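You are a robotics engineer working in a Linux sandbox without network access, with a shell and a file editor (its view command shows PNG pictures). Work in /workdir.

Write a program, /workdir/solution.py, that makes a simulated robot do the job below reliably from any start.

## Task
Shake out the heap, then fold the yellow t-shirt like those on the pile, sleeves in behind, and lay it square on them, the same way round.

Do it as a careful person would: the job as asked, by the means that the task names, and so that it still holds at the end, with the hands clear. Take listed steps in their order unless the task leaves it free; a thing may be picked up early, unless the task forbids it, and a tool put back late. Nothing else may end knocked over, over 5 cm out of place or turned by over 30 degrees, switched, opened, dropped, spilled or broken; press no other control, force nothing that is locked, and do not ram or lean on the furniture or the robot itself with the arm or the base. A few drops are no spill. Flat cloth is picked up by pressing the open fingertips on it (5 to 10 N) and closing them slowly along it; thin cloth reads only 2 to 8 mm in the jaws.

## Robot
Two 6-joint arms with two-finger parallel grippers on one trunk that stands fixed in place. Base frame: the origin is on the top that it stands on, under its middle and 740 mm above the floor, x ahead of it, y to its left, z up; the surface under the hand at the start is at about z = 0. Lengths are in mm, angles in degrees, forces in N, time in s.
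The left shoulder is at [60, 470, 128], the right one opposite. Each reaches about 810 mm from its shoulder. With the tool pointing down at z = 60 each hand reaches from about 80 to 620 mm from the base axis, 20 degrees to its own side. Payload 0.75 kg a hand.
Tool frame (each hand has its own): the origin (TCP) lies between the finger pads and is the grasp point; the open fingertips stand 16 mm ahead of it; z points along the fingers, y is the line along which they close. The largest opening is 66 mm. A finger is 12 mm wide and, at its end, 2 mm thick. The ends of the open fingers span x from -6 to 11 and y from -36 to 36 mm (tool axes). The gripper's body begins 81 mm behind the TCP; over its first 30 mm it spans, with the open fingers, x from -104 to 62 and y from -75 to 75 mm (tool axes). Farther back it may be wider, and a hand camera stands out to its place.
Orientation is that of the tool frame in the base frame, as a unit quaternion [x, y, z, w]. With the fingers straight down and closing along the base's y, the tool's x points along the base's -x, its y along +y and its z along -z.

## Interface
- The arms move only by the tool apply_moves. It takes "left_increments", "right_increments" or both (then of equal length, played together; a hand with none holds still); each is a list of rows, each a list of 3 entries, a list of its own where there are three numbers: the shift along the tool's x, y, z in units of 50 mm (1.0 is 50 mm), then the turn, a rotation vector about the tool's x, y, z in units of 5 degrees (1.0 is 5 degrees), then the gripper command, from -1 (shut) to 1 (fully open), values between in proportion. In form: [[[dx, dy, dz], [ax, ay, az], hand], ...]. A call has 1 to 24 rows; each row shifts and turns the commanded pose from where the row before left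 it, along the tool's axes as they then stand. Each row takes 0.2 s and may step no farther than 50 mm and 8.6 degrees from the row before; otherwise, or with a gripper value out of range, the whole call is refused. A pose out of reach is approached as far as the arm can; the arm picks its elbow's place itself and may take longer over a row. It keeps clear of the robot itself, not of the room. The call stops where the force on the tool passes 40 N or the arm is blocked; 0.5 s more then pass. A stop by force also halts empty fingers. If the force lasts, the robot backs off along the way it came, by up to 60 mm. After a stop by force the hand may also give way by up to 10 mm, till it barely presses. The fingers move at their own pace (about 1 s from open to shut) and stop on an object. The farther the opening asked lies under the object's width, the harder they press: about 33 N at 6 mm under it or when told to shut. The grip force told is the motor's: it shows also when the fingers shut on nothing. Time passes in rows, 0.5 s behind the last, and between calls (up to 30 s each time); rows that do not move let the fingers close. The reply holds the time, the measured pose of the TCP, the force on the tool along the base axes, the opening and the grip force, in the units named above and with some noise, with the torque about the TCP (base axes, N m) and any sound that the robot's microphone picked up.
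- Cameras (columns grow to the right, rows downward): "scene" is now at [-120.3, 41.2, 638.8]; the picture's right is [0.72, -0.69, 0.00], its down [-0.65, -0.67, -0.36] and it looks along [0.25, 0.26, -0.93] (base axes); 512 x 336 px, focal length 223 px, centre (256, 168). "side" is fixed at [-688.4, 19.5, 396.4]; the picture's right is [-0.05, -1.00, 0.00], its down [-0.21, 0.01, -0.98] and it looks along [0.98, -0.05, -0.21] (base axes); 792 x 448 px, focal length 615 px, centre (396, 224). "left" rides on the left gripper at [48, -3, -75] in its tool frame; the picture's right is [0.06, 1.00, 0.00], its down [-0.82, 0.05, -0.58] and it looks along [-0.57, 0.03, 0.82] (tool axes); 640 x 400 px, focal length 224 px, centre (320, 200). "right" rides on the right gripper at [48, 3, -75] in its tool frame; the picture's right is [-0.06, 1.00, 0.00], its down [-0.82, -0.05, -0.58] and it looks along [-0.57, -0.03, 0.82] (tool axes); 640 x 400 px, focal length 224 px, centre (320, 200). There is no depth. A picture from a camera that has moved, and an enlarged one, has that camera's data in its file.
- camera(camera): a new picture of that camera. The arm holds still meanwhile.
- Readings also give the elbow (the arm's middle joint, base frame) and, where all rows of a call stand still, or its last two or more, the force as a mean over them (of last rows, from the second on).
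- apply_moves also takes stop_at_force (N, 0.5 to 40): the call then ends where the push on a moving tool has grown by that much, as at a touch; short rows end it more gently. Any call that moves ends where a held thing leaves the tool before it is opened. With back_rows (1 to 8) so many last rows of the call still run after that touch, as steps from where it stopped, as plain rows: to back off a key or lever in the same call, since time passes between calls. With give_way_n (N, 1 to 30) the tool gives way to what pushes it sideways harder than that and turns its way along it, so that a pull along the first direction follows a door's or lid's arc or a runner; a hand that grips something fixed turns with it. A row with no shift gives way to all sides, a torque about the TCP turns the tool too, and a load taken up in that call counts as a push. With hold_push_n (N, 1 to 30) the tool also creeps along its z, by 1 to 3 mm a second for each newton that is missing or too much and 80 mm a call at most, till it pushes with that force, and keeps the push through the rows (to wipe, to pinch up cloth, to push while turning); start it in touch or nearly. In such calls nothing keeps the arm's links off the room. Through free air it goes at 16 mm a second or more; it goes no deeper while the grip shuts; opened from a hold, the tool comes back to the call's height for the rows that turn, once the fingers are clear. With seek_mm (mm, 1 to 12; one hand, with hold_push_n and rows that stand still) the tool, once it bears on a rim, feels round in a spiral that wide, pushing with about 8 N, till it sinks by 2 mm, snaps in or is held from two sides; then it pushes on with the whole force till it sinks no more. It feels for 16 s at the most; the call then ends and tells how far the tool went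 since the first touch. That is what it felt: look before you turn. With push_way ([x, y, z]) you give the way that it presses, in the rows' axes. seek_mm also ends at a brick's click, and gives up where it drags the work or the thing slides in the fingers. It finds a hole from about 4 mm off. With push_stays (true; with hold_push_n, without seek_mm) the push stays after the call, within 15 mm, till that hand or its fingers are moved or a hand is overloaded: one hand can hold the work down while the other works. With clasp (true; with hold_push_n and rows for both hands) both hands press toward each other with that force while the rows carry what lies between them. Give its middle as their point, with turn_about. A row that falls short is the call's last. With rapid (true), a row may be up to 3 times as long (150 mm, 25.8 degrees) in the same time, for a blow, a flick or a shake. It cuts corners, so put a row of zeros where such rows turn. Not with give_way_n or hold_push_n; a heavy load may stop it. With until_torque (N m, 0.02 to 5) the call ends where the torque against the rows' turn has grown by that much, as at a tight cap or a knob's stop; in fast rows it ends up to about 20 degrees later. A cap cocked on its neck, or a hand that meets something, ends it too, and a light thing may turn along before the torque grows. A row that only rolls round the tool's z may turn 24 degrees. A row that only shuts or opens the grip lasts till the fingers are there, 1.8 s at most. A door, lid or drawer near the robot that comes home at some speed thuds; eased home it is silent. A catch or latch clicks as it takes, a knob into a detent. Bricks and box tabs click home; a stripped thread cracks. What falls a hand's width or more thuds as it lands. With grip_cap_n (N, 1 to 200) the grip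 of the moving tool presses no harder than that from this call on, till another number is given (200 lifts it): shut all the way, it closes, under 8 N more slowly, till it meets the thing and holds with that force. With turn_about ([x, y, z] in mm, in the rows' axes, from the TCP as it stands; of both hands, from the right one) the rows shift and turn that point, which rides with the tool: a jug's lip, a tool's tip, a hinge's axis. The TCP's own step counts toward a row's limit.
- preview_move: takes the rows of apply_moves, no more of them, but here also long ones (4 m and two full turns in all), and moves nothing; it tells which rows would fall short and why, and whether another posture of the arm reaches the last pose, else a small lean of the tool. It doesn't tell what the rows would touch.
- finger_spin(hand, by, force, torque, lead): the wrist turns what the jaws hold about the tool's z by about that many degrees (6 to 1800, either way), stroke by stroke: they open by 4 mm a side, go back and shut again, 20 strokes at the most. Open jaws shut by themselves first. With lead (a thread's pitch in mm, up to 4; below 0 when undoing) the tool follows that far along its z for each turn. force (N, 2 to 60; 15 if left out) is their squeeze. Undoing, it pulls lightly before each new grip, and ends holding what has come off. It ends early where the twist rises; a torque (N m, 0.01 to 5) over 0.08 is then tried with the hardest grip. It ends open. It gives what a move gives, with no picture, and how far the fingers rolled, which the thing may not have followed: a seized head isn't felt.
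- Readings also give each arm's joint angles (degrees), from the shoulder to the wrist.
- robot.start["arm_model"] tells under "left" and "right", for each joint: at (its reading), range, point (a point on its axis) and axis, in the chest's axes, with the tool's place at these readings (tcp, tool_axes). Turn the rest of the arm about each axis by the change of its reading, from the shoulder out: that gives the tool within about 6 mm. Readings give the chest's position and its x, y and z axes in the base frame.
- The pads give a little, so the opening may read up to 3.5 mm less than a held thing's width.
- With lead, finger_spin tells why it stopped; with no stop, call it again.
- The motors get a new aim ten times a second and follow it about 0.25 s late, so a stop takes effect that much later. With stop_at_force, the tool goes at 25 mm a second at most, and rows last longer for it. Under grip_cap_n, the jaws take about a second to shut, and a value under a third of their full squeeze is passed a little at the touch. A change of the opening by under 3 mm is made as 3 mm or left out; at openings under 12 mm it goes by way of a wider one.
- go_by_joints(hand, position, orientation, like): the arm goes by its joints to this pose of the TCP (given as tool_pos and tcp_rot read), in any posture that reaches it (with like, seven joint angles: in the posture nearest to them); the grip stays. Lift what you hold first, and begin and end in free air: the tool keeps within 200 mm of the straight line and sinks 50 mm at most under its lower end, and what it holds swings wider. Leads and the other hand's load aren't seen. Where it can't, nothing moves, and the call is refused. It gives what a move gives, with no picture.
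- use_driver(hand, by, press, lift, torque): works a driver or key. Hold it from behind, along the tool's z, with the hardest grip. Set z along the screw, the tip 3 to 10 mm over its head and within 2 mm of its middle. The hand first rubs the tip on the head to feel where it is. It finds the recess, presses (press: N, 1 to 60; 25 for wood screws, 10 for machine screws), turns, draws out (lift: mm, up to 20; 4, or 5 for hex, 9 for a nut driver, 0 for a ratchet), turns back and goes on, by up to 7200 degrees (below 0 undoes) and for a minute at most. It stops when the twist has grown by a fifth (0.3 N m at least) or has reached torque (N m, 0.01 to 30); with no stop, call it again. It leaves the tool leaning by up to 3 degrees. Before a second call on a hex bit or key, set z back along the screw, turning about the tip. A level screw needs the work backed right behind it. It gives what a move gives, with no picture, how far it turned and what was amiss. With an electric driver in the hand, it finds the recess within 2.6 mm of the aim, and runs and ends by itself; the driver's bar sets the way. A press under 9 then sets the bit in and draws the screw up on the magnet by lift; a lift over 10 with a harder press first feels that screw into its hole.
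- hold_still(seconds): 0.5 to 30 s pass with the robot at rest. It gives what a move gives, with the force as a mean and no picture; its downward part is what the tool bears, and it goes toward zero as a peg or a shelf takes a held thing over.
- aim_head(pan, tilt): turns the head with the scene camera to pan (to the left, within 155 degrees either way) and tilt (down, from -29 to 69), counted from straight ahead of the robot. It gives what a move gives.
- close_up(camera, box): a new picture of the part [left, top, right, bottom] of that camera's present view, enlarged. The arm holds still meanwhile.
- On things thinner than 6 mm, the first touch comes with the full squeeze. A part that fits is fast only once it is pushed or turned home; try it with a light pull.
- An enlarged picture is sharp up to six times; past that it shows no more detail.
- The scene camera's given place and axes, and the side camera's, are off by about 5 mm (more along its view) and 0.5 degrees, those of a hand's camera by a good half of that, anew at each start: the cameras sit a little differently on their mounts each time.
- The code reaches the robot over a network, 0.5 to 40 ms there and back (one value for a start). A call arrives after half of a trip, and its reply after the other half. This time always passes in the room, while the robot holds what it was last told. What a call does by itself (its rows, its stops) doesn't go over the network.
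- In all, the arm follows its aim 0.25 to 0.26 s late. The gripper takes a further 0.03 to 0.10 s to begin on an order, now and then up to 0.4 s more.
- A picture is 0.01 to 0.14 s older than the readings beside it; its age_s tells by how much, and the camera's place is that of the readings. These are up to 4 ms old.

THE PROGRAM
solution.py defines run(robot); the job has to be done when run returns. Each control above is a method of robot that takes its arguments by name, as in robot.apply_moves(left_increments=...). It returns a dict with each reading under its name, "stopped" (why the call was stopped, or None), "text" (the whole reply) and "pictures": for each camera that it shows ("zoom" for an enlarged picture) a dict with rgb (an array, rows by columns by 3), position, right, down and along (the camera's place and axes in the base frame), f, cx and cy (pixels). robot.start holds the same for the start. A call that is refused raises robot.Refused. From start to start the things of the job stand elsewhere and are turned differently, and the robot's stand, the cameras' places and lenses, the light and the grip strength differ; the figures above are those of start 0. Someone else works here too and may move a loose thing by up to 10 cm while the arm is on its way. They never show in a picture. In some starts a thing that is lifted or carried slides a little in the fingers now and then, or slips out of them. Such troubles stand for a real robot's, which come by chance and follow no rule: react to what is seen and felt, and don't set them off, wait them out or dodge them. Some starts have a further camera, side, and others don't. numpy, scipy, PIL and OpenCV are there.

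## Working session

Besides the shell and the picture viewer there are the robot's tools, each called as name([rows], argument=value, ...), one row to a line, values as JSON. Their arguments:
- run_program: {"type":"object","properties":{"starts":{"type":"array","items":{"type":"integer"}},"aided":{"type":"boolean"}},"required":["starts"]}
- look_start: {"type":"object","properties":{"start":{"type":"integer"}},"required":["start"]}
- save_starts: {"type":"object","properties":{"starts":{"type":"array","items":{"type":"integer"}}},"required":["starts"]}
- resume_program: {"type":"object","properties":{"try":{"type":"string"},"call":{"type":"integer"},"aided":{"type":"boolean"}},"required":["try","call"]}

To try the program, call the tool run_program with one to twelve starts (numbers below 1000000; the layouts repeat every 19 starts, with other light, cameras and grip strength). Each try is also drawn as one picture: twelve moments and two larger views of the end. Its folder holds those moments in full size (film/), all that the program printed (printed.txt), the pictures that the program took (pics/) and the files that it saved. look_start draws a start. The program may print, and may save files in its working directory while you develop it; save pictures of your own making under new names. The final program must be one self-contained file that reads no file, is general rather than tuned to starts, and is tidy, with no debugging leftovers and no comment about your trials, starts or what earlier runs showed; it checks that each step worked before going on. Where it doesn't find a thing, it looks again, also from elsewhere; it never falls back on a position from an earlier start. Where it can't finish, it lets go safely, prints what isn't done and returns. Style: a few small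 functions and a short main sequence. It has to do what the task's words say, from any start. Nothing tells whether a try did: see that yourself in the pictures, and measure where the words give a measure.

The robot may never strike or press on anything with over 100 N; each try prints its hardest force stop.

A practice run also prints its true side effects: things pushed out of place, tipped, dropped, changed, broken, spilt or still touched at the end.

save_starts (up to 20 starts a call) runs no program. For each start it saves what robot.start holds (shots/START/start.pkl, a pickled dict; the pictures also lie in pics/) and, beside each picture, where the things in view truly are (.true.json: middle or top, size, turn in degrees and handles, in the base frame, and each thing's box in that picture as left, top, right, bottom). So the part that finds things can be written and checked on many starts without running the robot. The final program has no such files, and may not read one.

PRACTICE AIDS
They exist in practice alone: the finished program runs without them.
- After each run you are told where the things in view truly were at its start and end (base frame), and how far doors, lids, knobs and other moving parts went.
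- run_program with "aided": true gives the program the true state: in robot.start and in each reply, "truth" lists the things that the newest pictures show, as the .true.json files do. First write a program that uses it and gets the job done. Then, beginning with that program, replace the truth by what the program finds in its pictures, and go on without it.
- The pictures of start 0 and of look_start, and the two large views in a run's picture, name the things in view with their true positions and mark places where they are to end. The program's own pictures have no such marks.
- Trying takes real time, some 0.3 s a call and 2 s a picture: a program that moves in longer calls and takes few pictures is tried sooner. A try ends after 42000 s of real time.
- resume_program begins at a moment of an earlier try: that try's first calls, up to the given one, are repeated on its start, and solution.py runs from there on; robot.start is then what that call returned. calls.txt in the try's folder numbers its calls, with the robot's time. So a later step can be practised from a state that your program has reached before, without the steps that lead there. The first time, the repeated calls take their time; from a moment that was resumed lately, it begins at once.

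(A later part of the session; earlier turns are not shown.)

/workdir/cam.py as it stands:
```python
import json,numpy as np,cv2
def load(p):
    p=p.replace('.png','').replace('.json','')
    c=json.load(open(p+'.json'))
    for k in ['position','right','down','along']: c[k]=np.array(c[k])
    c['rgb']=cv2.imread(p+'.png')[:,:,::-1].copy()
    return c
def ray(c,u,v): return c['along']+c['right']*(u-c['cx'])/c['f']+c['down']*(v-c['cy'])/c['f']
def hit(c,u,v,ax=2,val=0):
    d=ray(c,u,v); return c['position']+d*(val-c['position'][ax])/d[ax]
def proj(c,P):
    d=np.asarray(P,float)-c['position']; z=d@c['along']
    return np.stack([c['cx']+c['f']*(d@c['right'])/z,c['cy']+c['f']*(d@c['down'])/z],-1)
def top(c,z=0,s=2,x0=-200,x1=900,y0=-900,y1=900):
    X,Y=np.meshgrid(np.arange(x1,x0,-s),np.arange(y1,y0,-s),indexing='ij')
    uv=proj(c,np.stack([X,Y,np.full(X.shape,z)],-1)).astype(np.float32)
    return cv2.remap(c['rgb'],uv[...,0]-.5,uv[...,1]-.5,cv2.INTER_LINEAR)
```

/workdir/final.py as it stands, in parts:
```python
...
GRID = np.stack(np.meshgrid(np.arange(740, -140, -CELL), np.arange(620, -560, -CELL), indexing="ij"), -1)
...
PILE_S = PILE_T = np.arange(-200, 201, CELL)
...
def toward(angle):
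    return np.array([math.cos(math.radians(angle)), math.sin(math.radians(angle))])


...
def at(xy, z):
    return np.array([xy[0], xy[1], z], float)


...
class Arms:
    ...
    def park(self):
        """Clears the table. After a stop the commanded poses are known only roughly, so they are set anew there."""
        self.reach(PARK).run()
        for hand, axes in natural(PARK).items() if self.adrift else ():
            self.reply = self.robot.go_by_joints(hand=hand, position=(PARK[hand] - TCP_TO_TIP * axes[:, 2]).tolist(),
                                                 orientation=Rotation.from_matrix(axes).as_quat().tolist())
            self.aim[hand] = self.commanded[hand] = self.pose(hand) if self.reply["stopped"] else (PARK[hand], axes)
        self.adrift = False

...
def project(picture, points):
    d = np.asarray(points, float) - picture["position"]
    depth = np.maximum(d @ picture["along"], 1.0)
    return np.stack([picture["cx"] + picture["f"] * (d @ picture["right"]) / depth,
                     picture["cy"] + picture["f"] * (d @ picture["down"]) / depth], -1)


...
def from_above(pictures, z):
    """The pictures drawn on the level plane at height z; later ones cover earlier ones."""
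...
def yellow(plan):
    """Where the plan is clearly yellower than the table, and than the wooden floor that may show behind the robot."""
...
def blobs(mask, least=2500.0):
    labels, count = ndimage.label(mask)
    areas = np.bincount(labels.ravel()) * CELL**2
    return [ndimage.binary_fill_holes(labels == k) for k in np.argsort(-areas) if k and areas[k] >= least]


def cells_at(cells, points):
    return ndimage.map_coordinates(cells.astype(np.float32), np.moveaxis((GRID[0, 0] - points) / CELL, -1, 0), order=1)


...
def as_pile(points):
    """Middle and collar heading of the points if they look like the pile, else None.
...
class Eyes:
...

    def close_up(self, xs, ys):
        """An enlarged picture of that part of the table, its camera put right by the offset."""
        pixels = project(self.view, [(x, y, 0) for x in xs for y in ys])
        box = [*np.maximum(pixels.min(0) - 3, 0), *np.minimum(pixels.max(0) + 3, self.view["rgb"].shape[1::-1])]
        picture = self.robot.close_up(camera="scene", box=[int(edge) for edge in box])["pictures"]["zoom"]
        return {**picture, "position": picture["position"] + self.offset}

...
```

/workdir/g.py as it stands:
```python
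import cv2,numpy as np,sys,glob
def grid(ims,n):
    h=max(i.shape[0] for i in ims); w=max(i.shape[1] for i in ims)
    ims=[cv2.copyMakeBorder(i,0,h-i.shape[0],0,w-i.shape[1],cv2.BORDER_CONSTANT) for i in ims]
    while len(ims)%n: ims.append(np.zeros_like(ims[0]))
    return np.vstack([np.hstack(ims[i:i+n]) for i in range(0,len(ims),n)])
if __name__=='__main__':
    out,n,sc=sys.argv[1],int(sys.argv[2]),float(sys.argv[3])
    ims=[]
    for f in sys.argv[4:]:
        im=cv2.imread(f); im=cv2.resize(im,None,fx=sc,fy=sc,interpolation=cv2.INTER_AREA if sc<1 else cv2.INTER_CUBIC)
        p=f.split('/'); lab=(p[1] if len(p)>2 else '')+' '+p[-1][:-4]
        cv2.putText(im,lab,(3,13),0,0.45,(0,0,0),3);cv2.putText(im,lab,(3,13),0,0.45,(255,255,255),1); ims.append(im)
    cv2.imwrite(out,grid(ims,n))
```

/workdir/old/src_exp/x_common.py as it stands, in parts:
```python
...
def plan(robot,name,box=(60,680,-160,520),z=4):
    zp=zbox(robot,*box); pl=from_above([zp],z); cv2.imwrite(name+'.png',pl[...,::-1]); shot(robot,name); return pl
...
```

```bash
cd /workdir; cat > t051.py <<'EOF'
# start: (top0, yaw0, top1, yaw1, low1, lowyaw1, centre, h0, h1, neck)
T={300:((201,-215),-91,(201,-215),-91,(210,-213),-94,(192,-217),(300,-165),(310,-274),(319,-225)),
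301:((135,-215),-97,(123,-209),-95,(144,-218),-99,(117,-210),(241,-157),(222,-281),(241,-209)),
302:((188,-246),-62,(184,-247),-62,(188,-244),-62,(179,-238),(264,-178),(301,-227),(288,-181)),
303:((248,-218),-100,(254,-196),-105,(277,-225),-103,(255,-230),(370,-202),(354,-298),(381,-229)),
304:((76,-247),-95,(76,-247),-95,(85,-249),-97,(79,-243),(170,-231),(181,-270),(213,-245)),
305:((97,-203),-73,(96,-203),-73,(106,-190),-76,(88,-207),(175,-124),(231,-254),(210,-173)),
306:((236,-209),-103,(236,-209),-103,(246,-212),-105,(214,-203),(346,-187),(306,-300),(337,-222)),
307:((105,-199),-101,(105,-199),-101,(114,-203),-103,(87,-196),(211,-147),(181,-278),(211,-225)),
308:((161,-214),-104,(148,-208),-108,(173,-216),-107,(145,-209),(252,-197),(228,-279),(271,-230)),
309:((178,-237),-83,(168,-213),-80,(197,-223),-83,(170,-249),(288,-172),(265,-313),(300,-244)),
310:((124,-218),-101,(123,-218),-101,(133,-222),-103,(112,-211),(222,-173),(219,-270),(239,-225)),
311:((134,-231),-116,(126,-212),-120,(151,-228),-117,(126,-242),(284,-213),(172,-353),(251,-264))}
EOF
cat > jt.py <<'EOF'
"""judge tidy runs: python3 jt.py RUN [starts]; needs tRUN.py with the truth"""
import sys,glob,importlib
from final import *
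from g import grid
from cam import load
np.set_printoptions(precision=0,suppress=True,linewidth=200)
r=sys.argv[1]; T=importlib.import_module('t'+r).T; ims=[]
for s in [int(a) for a in sys.argv[2:]] or T:
    top0,y0,top1,y1,low,yl,ctr,h0,h1,neck=[np.array(v,float) for v in T[s]]
    fs=sorted(glob.glob(f'runs/{r}_start{s}/pics/*_zoom.png'),key=lambda f:int(f.split('/')[-1].split('_')[0]))
    first=[load(f) for f in fs[:5]]; last=[load(f) for f in fs[-5:]]
    cam=first[0]['position']; cl=yellow(from_above(first,4)); off=np.zeros(2)
    for b in blobs(cl):
        f=as_pile(cam[:2]+(GRID[b]-cam[:2])*(cam[2]-32)/(cam[2]-4))
        if f and f[0][1]<-60: off=top0-f[0]; da=y0+90-f[1]
    F=np.array([toward(y1+90),toward(y1+180)]); rel=lambda q:F@(q-top1)
    S,Tt=np.meshgrid(np.arange(175,-175,-1.),np.arange(170,-170,-1.),indexing='ij'); P=top1+np.stack([S,Tt],-1)@F-off
    im=np.zeros(S.shape+(3,),np.uint8)
    for p in last:
        uv=(project(p,np.dstack([P,np.full(S.shape,50.)]))-.5).astype(np.float32)
        cv2.remap(np.ascontiguousarray(p['rgb'][...,::-1]),uv,None,cv2.INTER_CUBIC,im,cv2.BORDER_TRANSPARENT)
    px=lambda q:(int(170-q[1]),int(175-q[0]))
    cv2.rectangle(im,px((122,107)),px((-122,-107)),(255,0,0),1); cv2.rectangle(im,px((147,132)),px((-147,-132)),(0,0,255),1)
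    for q,c in ((neck,(0,0,255)),(h0,(0,160,0)),(h1,(0,160,0))): cv2.circle(im,px(rel(q)),3,c,-1)
    print(s,'off',off,'%.0f'%da,'top moved',F@(top1-top0),y1-y0,'low',rel(low),'ctr',rel(ctr),'neck',rel(neck)-(122,0),'hem',rel(h0),rel(h1))
    cv2.putText(im,f'{r}/{s}',(3,14),0,.55,(160,0,160),2); ims.append(im)
cv2.imwrite('v/a.png',grid(ims,min(len(ims),4)))
EOF
python3 jt.py 051
```

```text
300 off [ -5. -11.] 0 top moved [0. 0.] 0.0 low [9. 2.] ctr [-9. -2.] neck [-4. -8.] hem [98. 52.] [110. -57.]
301 off [-6. -1.] -1 top moved [-12.   5.] 2.0 low [22. -7.] ctr [-6. -2.] neck [-4. 10.] hem [113.  62.] [105. -63.]
302 off [-14.   8.] -1 top moved [-4.  1.] 0.0 low [5. 1.] ctr [-0. 10.] neck [1. 9.] hem [103.  23.] [113. -37.]
303 off [2. 3.] -0 top moved [ 0. 23.] -5.0 low [ 30. -22.] ctr [ 10. -33.] neck [9. 1.] hem [114.  24.] [123. -73.]
304 off [-12.  -3.] -1 top moved [0. 0.] 0.0 low [ 9. -1.] ctr [3. 4.] neck [14. 14.] hem [92. 24.] [107. -14.]
305 off [-6. -9.] -1 top moved [-1.  0.] 0.0 low [13. 10.] ctr [-9. -1.] neck [-4. -5.] hem [99. 52.] [114. -88.]
306 off [-2.  1.] -1 top moved [0. 0.] 0.0 low [10. -1.] ctr [-23.   1.] neck [-21.  10.] hem [102.  46.] [ 89. -73.]
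307 off [-1.  7.] -0 top moved [0. 0.] 0.0 low [10. -2.] ctr [-18.  -0.] neck [-13.  -5.] hem [94. 71.] [ 90. -63.]
308 off [-0.  1.] -0 top moved [-14.   2.] -4.0 low [26.  0.] ctr [-3. -2.] neck [ 2. 17.] hem [96. 43.] [ 98. -43.]
309 off [-2.  4.] -0 top moved [-6. 25.] 3.0 low [ 27. -15.] ctr [ -4. -36.] neck [  3. -53.] hem [125.  20.] [  78. -115.]
310 off [-5.  0.] -1 top moved [-1. -0.] 0.0 low [11. -2.] ctr [-12.   5.] neck [-7. 15.] hem [89. 63.] [104. -33.]
311 off [-1.  1.] -1 top moved [-16.  12.] -4.0 low [30. -1.] ctr [ 15. -26.] neck [12. 17.] hem [137.  78.] [110. -99.]
```

View /workdir/v/a.png

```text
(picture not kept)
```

```bash
cd /workdir
cat > lk.py <<'EOF'
"""all looks at the pile in a tidy run, in the true start frame: python3 lk.py RUN start [z] """
import sys,glob,importlib,json
from final import *
from g import grid
from cam import load
def looks(r,s):
    fs=sorted(glob.glob(f'runs/{r}_start{s}/pics/*_zoom.png'),key=lambda f:int(f.split('/')[-1].split('_')[0]))
    js=[json.load(open(f[:-4]+'.json')) for f in fs]
    sig=lambda j:(round(j['f']),round(j['cx']),round(j['cy']))
    return fs,[i for i,j in enumerate(js) if sig(j)==sig(js[0])]
def calls(r,s):
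    L=[l.split() for l in open(f'runs/{r}_start{s}/calls.txt') if l[0].isdigit()]
    return [(int(l[0]),float(l[1]),l[3]) for l in L]
if __name__=='__main__':
    r,s=sys.argv[1],int(sys.argv[2]); T=importlib.import_module('t'+r).T
    top0,y0=np.array(T[s][0],float),T[s][1]
    fs,idx=looks(r,s); C=[c for c in calls(r,s) if c[2]=='close_up']; assert len(C)==len(fs),(len(C),len(fs))
    F=np.array([toward(y0+90),toward(y0+180)]); off=None; ims=[]
    for i in idx:
        pics=[load(f) for f in fs[i:i+5]]; cam=pics[0]['position']; cl=yellow(from_above(pics,4)); f=None
        for b in blobs(cl):
            g=as_pile(cam[:2]+(GRID[b]-cam[:2])*(cam[2]-32)/(cam[2]-4))
            if g and g[0][1]<-60: f=g
        if off is None: off=top0-f[0]; da=y0+90-f[1]
        print(C[i][0],C[i][1],None if f is None else ((F@(f[0]+off-top0)).round(),round(f[1]+da-y0-90,1)))
        S,Tt=np.meshgrid(np.arange(180,-180,-1.6),np.arange(180,-180,-1.6),indexing='ij'); P=top0+np.stack([S,Tt],-1)@F-off
        im=np.zeros(S.shape+(3,),np.uint8)
        for p in pics:
            uv=(project(p,np.dstack([P,np.full(S.shape,46.)]))-.5).astype(np.float32)
            cv2.remap(np.ascontiguousarray(p['rgb'][...,::-1]),uv,None,cv2.INTER_CUBIC,im,cv2.BORDER_TRANSPARENT)
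        px=lambda q:(int((180-q[1])/1.6),int((180-q[0])/1.6))
        cv2.rectangle(im,px((122,107)),px((-122,-107)),(255,0,0),1)
        cv2.putText(im,f'{s} c{C[i][0]} {C[i][1]:.0f}s',(3,14),0,.45,(160,0,160),1)
        if not ims or np.abs(im[20:].astype(int)-ims[-1][20:]).mean()>4.5: ims.append(im)
    cv2.imwrite(f'v/l{s}.png',grid(ims,min(len(ims),6)))
EOF
for s in 303 309 311; do echo == $s; python3 lk.py 051 $s | tr '\n' ';' | sed 's/array//g; s/np.float64//g'; echo; done
```

```text
== 303
6 4.2 (([0., 0.]), 0.0);15 11.3 (([ 0., -0.]), 0.0);24 26.1 (([ 0., -0.]), 0.0);35 43.5 (([ 0., -0.]), 0.0);44 57.3 (([-0., -0.]), -0.2);54 77.2 (([-0.,  0.]), -0.3);63 92.1 (([-0., -0.]), 0.0);74 111.1 (([ 0., -0.]), 0.0);85 128.7 (([ 0., -0.]), 0.0);94 142.9 (([ 0., -0.]), 0.0);105 162.0 (([ 0., -0.]), 0.0);114 176.4 (([-0., -0.]), 0.0);123 191.9 (([-0., -0.]), 0.0);137 216.0 (([ 0., -0.]), 0.0);146 230.4 (([ 0., -0.]), 0.0);155 245.4 (([-0., -0.]), 0.0);164 260.7 (([-0., -0.]), 0.0);174 282.4 (([ 0., -0.]), 0.0);183 295.3 None;189 299.7 (([ 0., -0.]), 0.0);205 319.4 None;216 328.5 (([  0., -13.]), 3.0);221 328.5 (([  0., -13.]), 3.0);230 343.5 (([ 0., -0.]), 0.0);241 361.7 (([-0., -0.]), -0.3);251 379.0 (([-0., -0.]), -0.3);260 394.3 (([-0., -0.]), 0.0);269 409.9 (([-0., -1.]), 0.4);277 425.8 (([-0.,  0.]), -0.3);286 439.1 None;292 443.6 (([ 0., -0.]), 0.0);308 462.5 None;319 471.4 None;324 471.4 None;333 487.1 (([-0., -1.]), 0.4);344 504.9 (([-0., -1.]), 0.4);354 522.6 (([ 0., -0.]), 0.0);363 537.2 (([-0., -0.]), 0.0);372 552.4 (([-0., -1.]), 0.4);382 572.6 (([-0., -0.]), 0.4);391 586.8 (([-0., -1.]), 0.4);398 596.6 (([-0., -1.]), 0.4);405 606.3 (([-0., -0.]), 0.1);415 627.2 (([-0., -0.]), 0.4);424 641.8 (([-0., -0.]), 0.4);433 657.7 (([-0., -1.]), 0.4);442 673.0 (([-0.,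 -1.]), 0.4);451 689.0 (([-0., -0.]), -0.3);460 703.6 (([-0., -0.]), 0.4);469 717.5 (([-0., -1.]), 0.4);476 727.0 (([-0., -0.]), 0.1);485 742.0 (([-0., -1.]), 0.4);497 764.5 (([-0., -0.]), 0.0);506 777.3 None;512 781.5 (([-0., -0.]), 0.2);528 801.4 None;547 823.8 None;
== 309
6 4.2 (([0., 0.]), 0.0);15 11.6 (([-0., -0.]), 0.0);24 26.3 (([ 0., -0.]), 0.0);33 43.4 (([0., 0.]), 0.0);42 57.7 (([-0., -0.]), 0.1);51 73.8 (([-0., -0.]), 0.1);63 96.2 (([-0.,  0.]), 0.0);72 109.8 None;79 117.8 None;85 122.4 (([-0.,  0.]), 0.0);103 142.6 None;115 152.9 (([  1., -20.]), 0.8);120 153.2 (([  1., -20.]), 0.7);129 168.4 (([-0., -0.]), -0.0);138 184.5 (([-0., -0.]), -0.0);147 201.2 (([-0., -0.]), -0.0);156 216.3 (([-0., -0.]), -0.0);166 234.9 (([-0., -0.]), -0.0);175 249.3 (([-0., -0.]), -0.0);184 265.0 (([-0., -0.]), -0.0);194 287.2 (([-0., -0.]), -0.0);203 301.3 None;210 309.2 None;216 313.9 (([-0., -0.]), -0.0);232 332.9 None;243 342.4 (([-30., -20.]), -4.0);248 342.6 (([-30., -20.]), -4.0);257 358.6 (([-30.,  10.]), -1.0);266 375.4 (([-30.,  10.]), -1.0);275 391.9 (([-30.,  10.]), -2.1);284 405.8 (([-30.,  10.]), -1.0);294 424.4 (([-30.,  10.]), -1.9);303 438.5 (([-30.,  10.]), -1.0);312 453.6 (([-30.,  10.]), -1.0);322 474.4 (([-30.,  10.]), -2.1);331 489.1 (([-30.,  10.]), -1.0);341 508.9 (([-30.,  10.]), -2.1);350 523.9 (([-30.,  10.]), -1.0);361 545.9 (([-30.,  10.]), -1.9);370 559.3 None;377 567.1 None;383 571.5 (([-30.,  10.]), -1.0);399 591.0 None;417 614.1 (([ -1., -12.]), 6.6);422 614.3 (([ -1., -13.]), 6.6);431 630.0 (([-5., 20.]), 0.2);440 645.8 (([-5., 20.]), 0.2);450 663.4 (([-5., 20.]), 0.2);459 677.8 (([-5., 20.]), 0.2);470 699.8 (([-5., 20.]), 0.2);479 713.1 None;486 720.9 None;492 725.3 (([-5., 20.]), 0.2);508 744.8 None;519 754.2 None;524 754.5 None;533 770.3 (([-6.,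 20.]), 0.2);542 786.4 (([-6., 20.]), 0.2);551 802.7 (([-6., 20.]), 0.2);560 817.2 (([-6., 20.]), 0.2);572 840.2 (([-6., 20.]), 0.2);581 853.4 None;588 861.2 None;594 865.8 (([-6., 20.]), 0.2);610 884.5 None;622 895.1 None;
== 311
6 4.0 (([0., 0.]), 0.0);15 11.1 (([-0., -0.]), 0.0);24 25.8 (([-0., -0.]), 0.0);36 45.4 (([-0.,  0.]), -0.1);45 58.5 (([-0.,  0.]), -0.1);55 76.1 (([-0.,  0.]), 0.0);64 90.7 (([-0., -0.]), 0.0);74 108.4 (([-0.,  0.]), -0.1);83 122.0 (([-0., -0.]), 0.0);92 137.3 (([-0.,  0.]), -0.1);102 158.2 (([-0., -0.]), 0.0);111 171.2 (([-0., -0.]), -0.1);117 175.4 (([-0., -0.]), 0.0);133 194.9 None;150 216.1 None;155 216.3 None;164 231.1 (([-14.,   5.]), -1.4);174 248.3 (([-14.,   5.]), -1.4);184 266.3 (([-14.,   5.]), -1.4);193 281.3 (([-14.,   5.]), -1.4);203 300.0 (([-14.,   5.]), -1.4);212 314.2 (([-14.,   5.]), -1.4);223 336.4 (([-14.,   5.]), -1.4);232 351.6 (([-14.,   5.]), -1.4);241 365.7 (([-14.,   5.]), -1.4);250 380.6 (([-14.,   5.]), -1.4);260 402.1 (([-14.,   5.]), -1.4);269 415.6 (([-14.,   5.]), -1.4);275 420.0 (([-14.,   5.]), -1.4);291 439.4 (([-15., -26.]), -2.4);303 450.3 (([-14., -20.]), -2.7);308 450.4 (([-14., -20.]), -2.7);317 465.7 (([-14.,   5.]), -1.4);327 482.8 (([-14.,   5.]), -1.4);338 502.3 (([-14.,   5.]), -1.4);347 517.1 (([-14.,   5.]), -1.4);358 538.8 (([-14.,   5.]), -1.4);367 553.8 (([-14.,   5.]), -1.4);376 567.4 (([-14.,   5.]), -1.4);385 582.6 (([-14.,   5.]), -1.4);395 604.0 (([-14.,   5.]), -1.4);404 617.2 (([-15.,   3.]), 0.7);410 621.5 (([-14.,   5.]), -1.4);427 643.3 None;438 652.8 (([-21., -10.]), -3.6);443 652.9 (([-21., -10.]), -3.6);452 667.7 (([-21.,   7.]), -2.4);462 684.8 (([-21.,   7.]), -2.4);471 701.1 (([-21.,   7.]), -2.4);480 715.0 (([-21.,   7.]), -2.4);491 736.9 (([-21.,   7.]), -2.4);500 749.8 (([-22.,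   6.]), -0.9);506 754.5 (([-21.,   7.]), -2.4);522 774.8 None;538 795.4 (([-16., -15.]), -5.2);
```

View /workdir/v/l309.png

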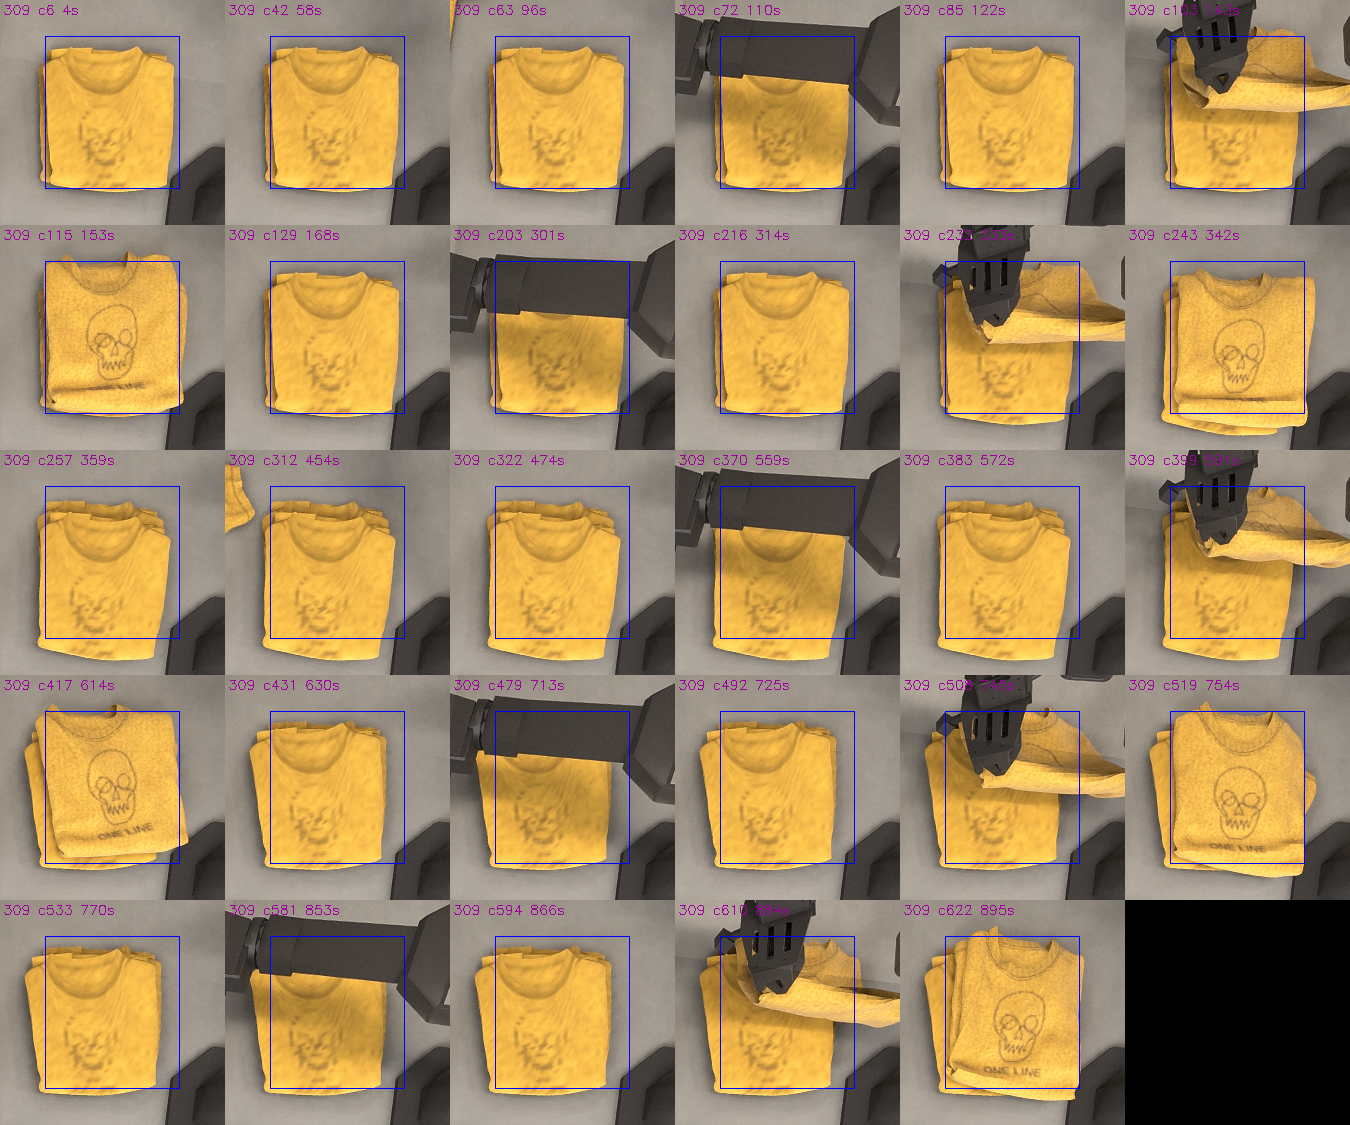

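View /workdir/v/l303.png

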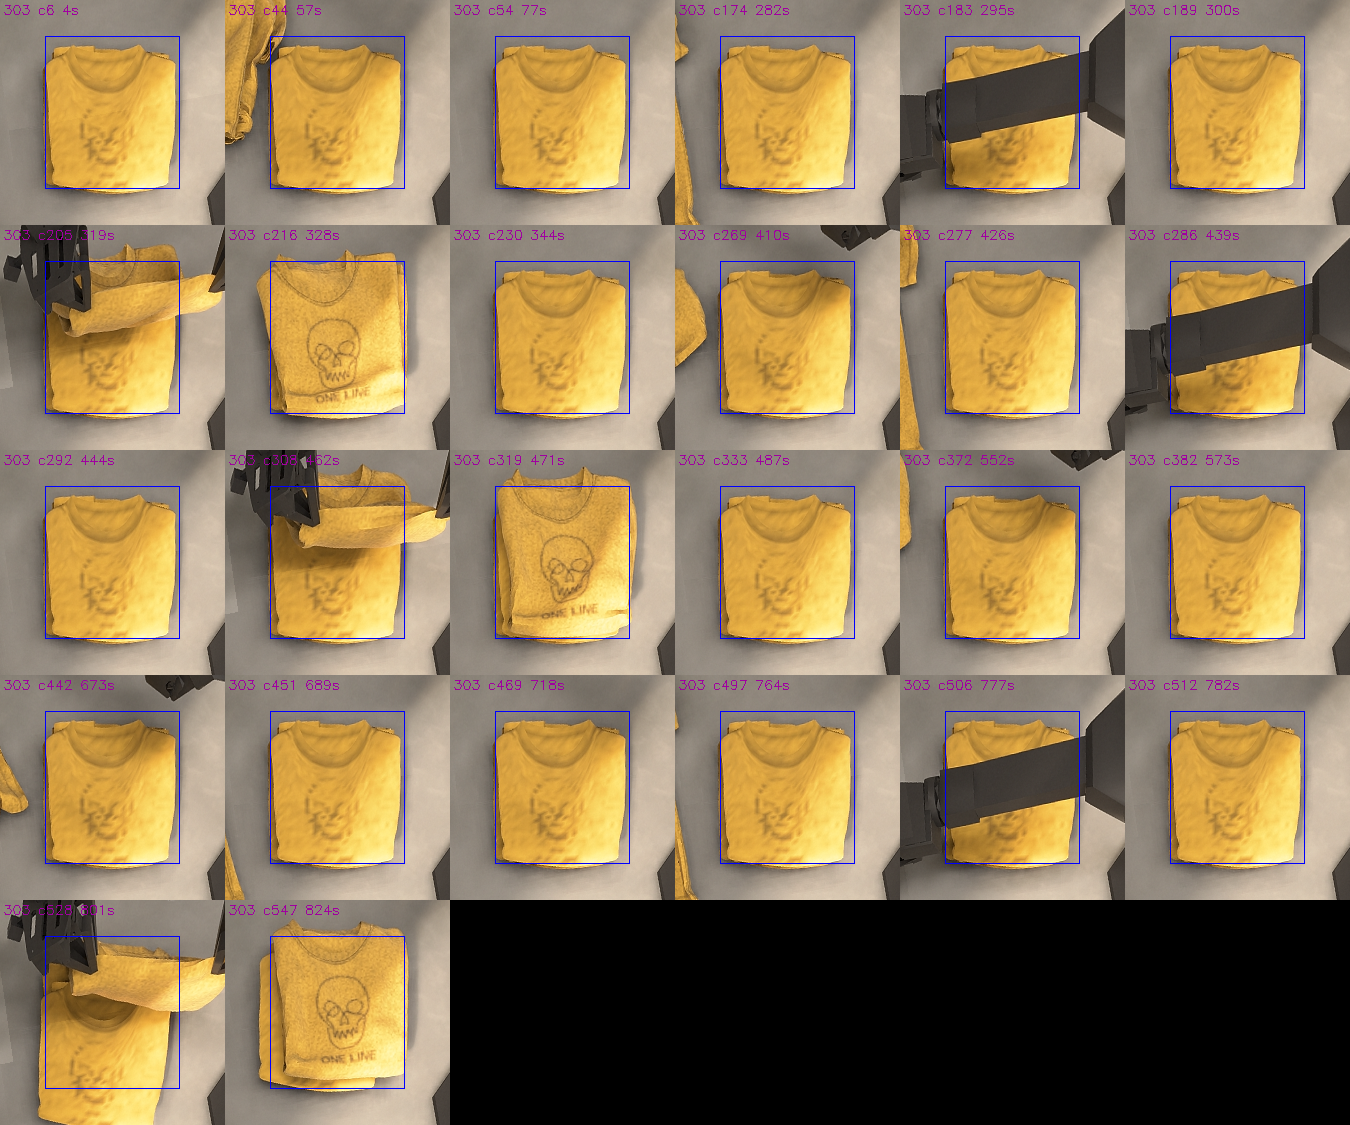

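View /workdir/v/l311.png

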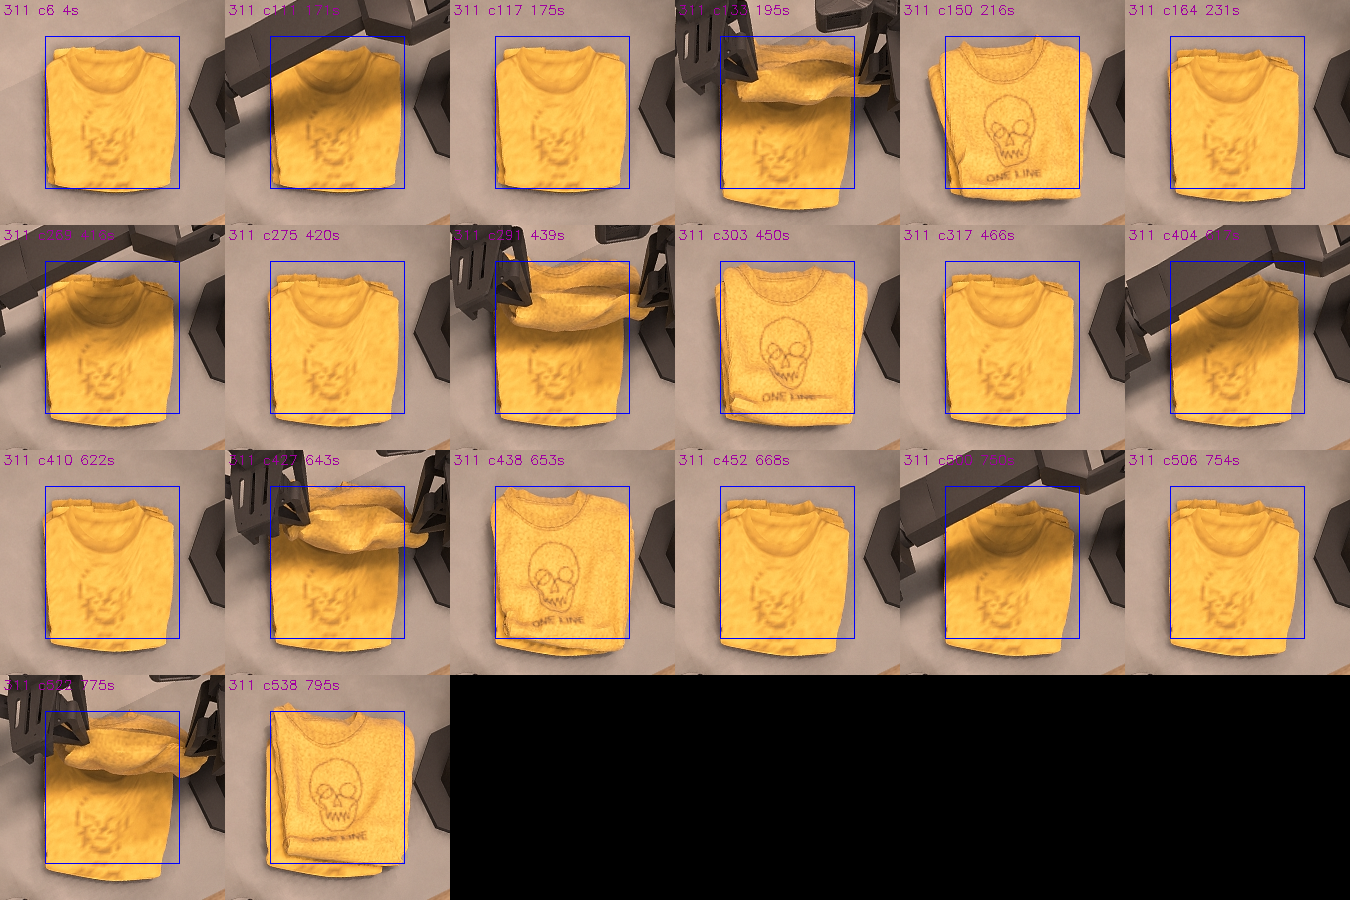

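```bash
cd /workdir; cat > at.py <<'EOF'
"""mid-look and end-look of every attempt in tidy runs: python3 at.py RUN"""
import sys,importlib,pickle
from final import *
from g import grid
from cam import load
from lk import looks,calls
r=sys.argv[1]; T=importlib.import_module('t'+r).T; ims=[]; out={}
for s in T:
    top0,y0=np.array(T[s][0],float),T[s][1]
    fs,idx=looks(r,s); A=calls(r,s); C=[c for c in A if c[2]=='close_up']
    F=np.array([toward(y0+90),toward(y0+180)]); off=None; L=[]
    for i in idx:
        pics=[load(f) for f in fs[i:i+5]]; cam=pics[0]['position']; plan=from_above(pics,4); cl=yellow(plan)
        if off is None:
            for b in blobs(cl):
                g=as_pile(cam[:2]+(GRID[b]-cam[:2])*(cam[2]-32)/(cam[2]-4))
                if g and g[0][1]<-60: off=top0-g[0]
        rest=cl&(np.linalg.norm(GRID-top0,axis=2)>290)
        L.append(dict(call=C[i][0],t=C[i][1],plan=plan,cam=cam,away=rest.sum()*4))
    out[s]=dict(off=off,looks=L)
    print(s,[(l['call'],l['away']) for l in L if l['away']<9000 and l['t']>60])
pickle.dump(out,open(f'at{r}.pkl','wb'))
EOF
python3 at.py 051; ls -la at051.pkl
```

```text
300 [(116, np.int64(0)), (127, np.int64(0))]
301 [(85, np.int64(0)), (96, np.int64(0))]
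302 [(124, np.int64(128)), (136, np.int64(0))]
303 [(205, np.int64(0)), (216, np.int64(0)), (221, np.int64(0)), (308, np.int64(0)), (319, np.int64(0)), (324, np.int64(0)), (528, np.int64(0)), (547, np.int64(0))]
304 [(170, np.int64(0)), (181, np.int64(0))]
305 [(85, np.int64(0)), (97, np.int64(0)), (102, np.int64(0)), (247, np.int64(0)), (259, np.int64(0))]
306 [(86, np.int64(0)), (97, np.int64(0)), (102, np.int64(0)), (213, np.int64(0)), (224, np.int64(0)), (229, np.int64(0)), (395, np.int64(0)), (405, np.int64(0))]
307 [(93, np.int64(0)), (105, np.int64(0))]
308 [(87, np.int64(0)), (97, np.int64(0)), (102, np.int64(0)), (195, np.int64(0)), (212, np.int64(0))]
309 [(103, np.int64(0)), (115, np.int64(0)), (120, np.int64(0)), (232, np.int64(0)), (243, np.int64(0)), (248, np.int64(0)), (399, np.int64(0)), (417, np.int64(0)), (422, np.int64(0)), (508, np.int64(0)), (519, np.int64(0)), (524, np.int64(0)), (610, np.int64(0)), (622, np.int64(0))]
310 [(98, np.int64(0)), (110, np.int64(0)), (115, np.int64(0)), (379, np.int64(0)), (389, np.int64(0))]
311 [(133, np.int64(0)), (150, np.int64(0)), (155, np.int64(0)), (291, np.int64(0)), (303, np.int64(0)), (308, np.int64(0)), (427, np.int64(0)), (438, np.int64(0)), (443, np.int64(0)), (522, np.int64(0)), (538, np.int64(0))]
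-rw-r--r-- 1 agent agent 292884792 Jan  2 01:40 at051.pkl
```

```bash
cd /workdir; cat > tk.py <<'EOF'
import sys,pickle,importlib,time
from final import *
from g import grid
np.set_printoptions(precision=0,suppress=True,linewidth=200)
D=pickle.load(open('at051.pkl','rb')); T=importlib.import_module('t051').T
def drawn(cells,cam,middle,angle,z,S=PILE_S,Tt=PILE_T):
    points=middle+S[:,None,None]*toward(angle)+Tt[:,None]*toward(angle+90)
    return cells_at(cells,cam[:2]+(points-cam[:2])*(cam[2]-4)/(cam[2]-z))
def grain(plan):
    g=plan[...,1].astype(np.float32)+1
    return np.clip(cv2.GaussianBlur(g,(0,0),1.0)/cv2.GaussianBlur(g,(0,0),5)-1,-.06,.06)
def track(g,cam,home,pat,i0,j0):
    fits=[]
    for turn in range(-12,13):
        sc=cv2.matchTemplate(drawn(g,cam,home[0],home[1]+turn,41),pat,cv2.TM_CCOEFF_NORMED)
        i,j=np.unravel_index(sc.argmax(),sc.shape)
        fits.append((sc.max(),turn,2*(i-i0),2*(j-j0)))
    b,turn,ds,dt=max(fits)
    return b,home[0]+ds*toward(home[1]+turn)+dt*toward(home[1]+turn+90),home[1]+turn
if __name__=='__main__':
  ims=[]
  for s in D:
    top0,a0=np.array(T[s][0],float),T[s][1]+90; L=D[s]['looks']; cam=L[0]['cam']+at(D[s]['off'],0); off=D[s]['off']
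    sh=lambda c:ndimage.shift(c,(-off[0]/2,-off[1]/2)+(0,)*(c.ndim-2),order=1)
    F=np.array([toward(a0),toward(a0+90)])
    i0,i1,j0,j1=34,92,48,153
    pat=drawn(grain(sh(L[0]['plan'])),cam,top0,a0,41)[i0:i1,j0:j1]
    k=0
    for n,l in enumerate(L):
        if l['away']<9000 and L[n-1]['away']>=9000 and l['t']>60:
            k+=1; res=[]
            for m in (n-1,n):
                b,c,a=track(grain(sh(L[m]['plan'])),cam,(top0,a0),pat,i0,j0); res.append((round(float(b),2),F@(c-top0),a-a0))
            print(s,k,'before',*res[0],' mid',*res[1])
            for m,z in ((n,41),(n+1,50)):
                p=sh(L[m]['plan']); im=np.dstack([drawn(p[...,ch],cam,top0,a0,z,np.arange(180,-180,-1.9),np.arange(160,-160,-1.9)) for ch in (2,1,0)]).astype(np.uint8).copy()
                px=lambda q:((np.array([160,180])-(F@(q-top0))[::-1])/1.9).astype(int)
                R=[px(c+u*122*toward(a)+v*107*toward(a+90)) for u,v in ((1,1),(1,-1),(-1,-1),(-1,1))]
                cv2.polylines(im,[np.array(R)],True,(255,0,0),1); cv2.putText(im,f'{s}#{k}',(3,14),0,.45,(160,0,160),1); ims.append(im)
  cv2.imwrite('v/a.png',grid(ims,8))
EOF
time python3 tk.py
```

```text
300 1 before 1.0 [0. 0.] 0  mid 0.95 [0. 0.] 0
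301 1 before 1.0 [0. 0.] 0  mid 0.95 [-12.   6.] 1
302 1 before 1.0 [0. 0.] 0  mid 0.94 [-2.  0.] 0
303 1 before 1.0 [0. 0.] 0  mid 0.97 [0. 0.] 0
303 2 before 1.0 [0. 0.] 0  mid 0.99 [0. 0.] 0
303 3 before 1.0 [0. 0.] 0  mid 0.95 [-63.  14.] -5
304 1 before 1.0 [0. 0.] 0  mid 0.95 [0. 0.] 0
305 1 before 1.0 [0. 0.] 0  mid 0.85 [0. 0.] 0
305 2 before 1.0 [0. 0.] 0  mid 0.87 [0. 0.] 0
306 1 before 1.0 [0. 0.] 0  mid 0.97 [0. 0.] 0
306 2 before 1.0 [0. 0.] 0  mid 0.97 [0. 0.] 0
306 3 before 1.0 [0. 0.] 0  mid 0.97 [0. 0.] 0
307 1 before 1.0 [0. 0.] 0  mid 0.84 [0. 0.] 0
308 1 before 1.0 [0. 0.] 0  mid 0.88 [0. 0.] 0
308 2 before 1.0 [0. 0.] 0  mid 0.94 [-24.   3.] -2
309 1 before 1.0 [0. 0.] 0  mid 0.97 [0. 0.] 0
309 2 before 1.0 [0. 0.] 0  mid 0.93 [-12.   0.] -2
309 3 before 0.9 [-29.  11.] -6  mid 0.9 [-29.  11.] -6
309 4 before 0.89 [-5. 24.] 3  mid 0.86 [-5. 24.] 3
309 5 before 0.9 [-6. 26.] 4  mid 0.86 [-6. 26.] 4
310 1 before 1.0 [0. 0.] 0  mid 0.87 [0. 0.] 0
310 2 before 1.0 [0. 0.] 0  mid 0.82 [0. 0.] 0
311 1 before 1.0 [0. 0.] 0  mid 0.96 [-28.   2.] -5
311 2 before 0.97 [-14.   4.] -1  mid 0.95 [-14.   4.] -1
311 3 before 0.97 [-14.   4.] -1  mid 0.95 [-14.   4.] -1
311 4 before 0.98 [-22.   8.] -4  mid 0.98 [-22.   8.] -4
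real	0m6.934s
user	0m6.906s
sys	0m0.200s
```

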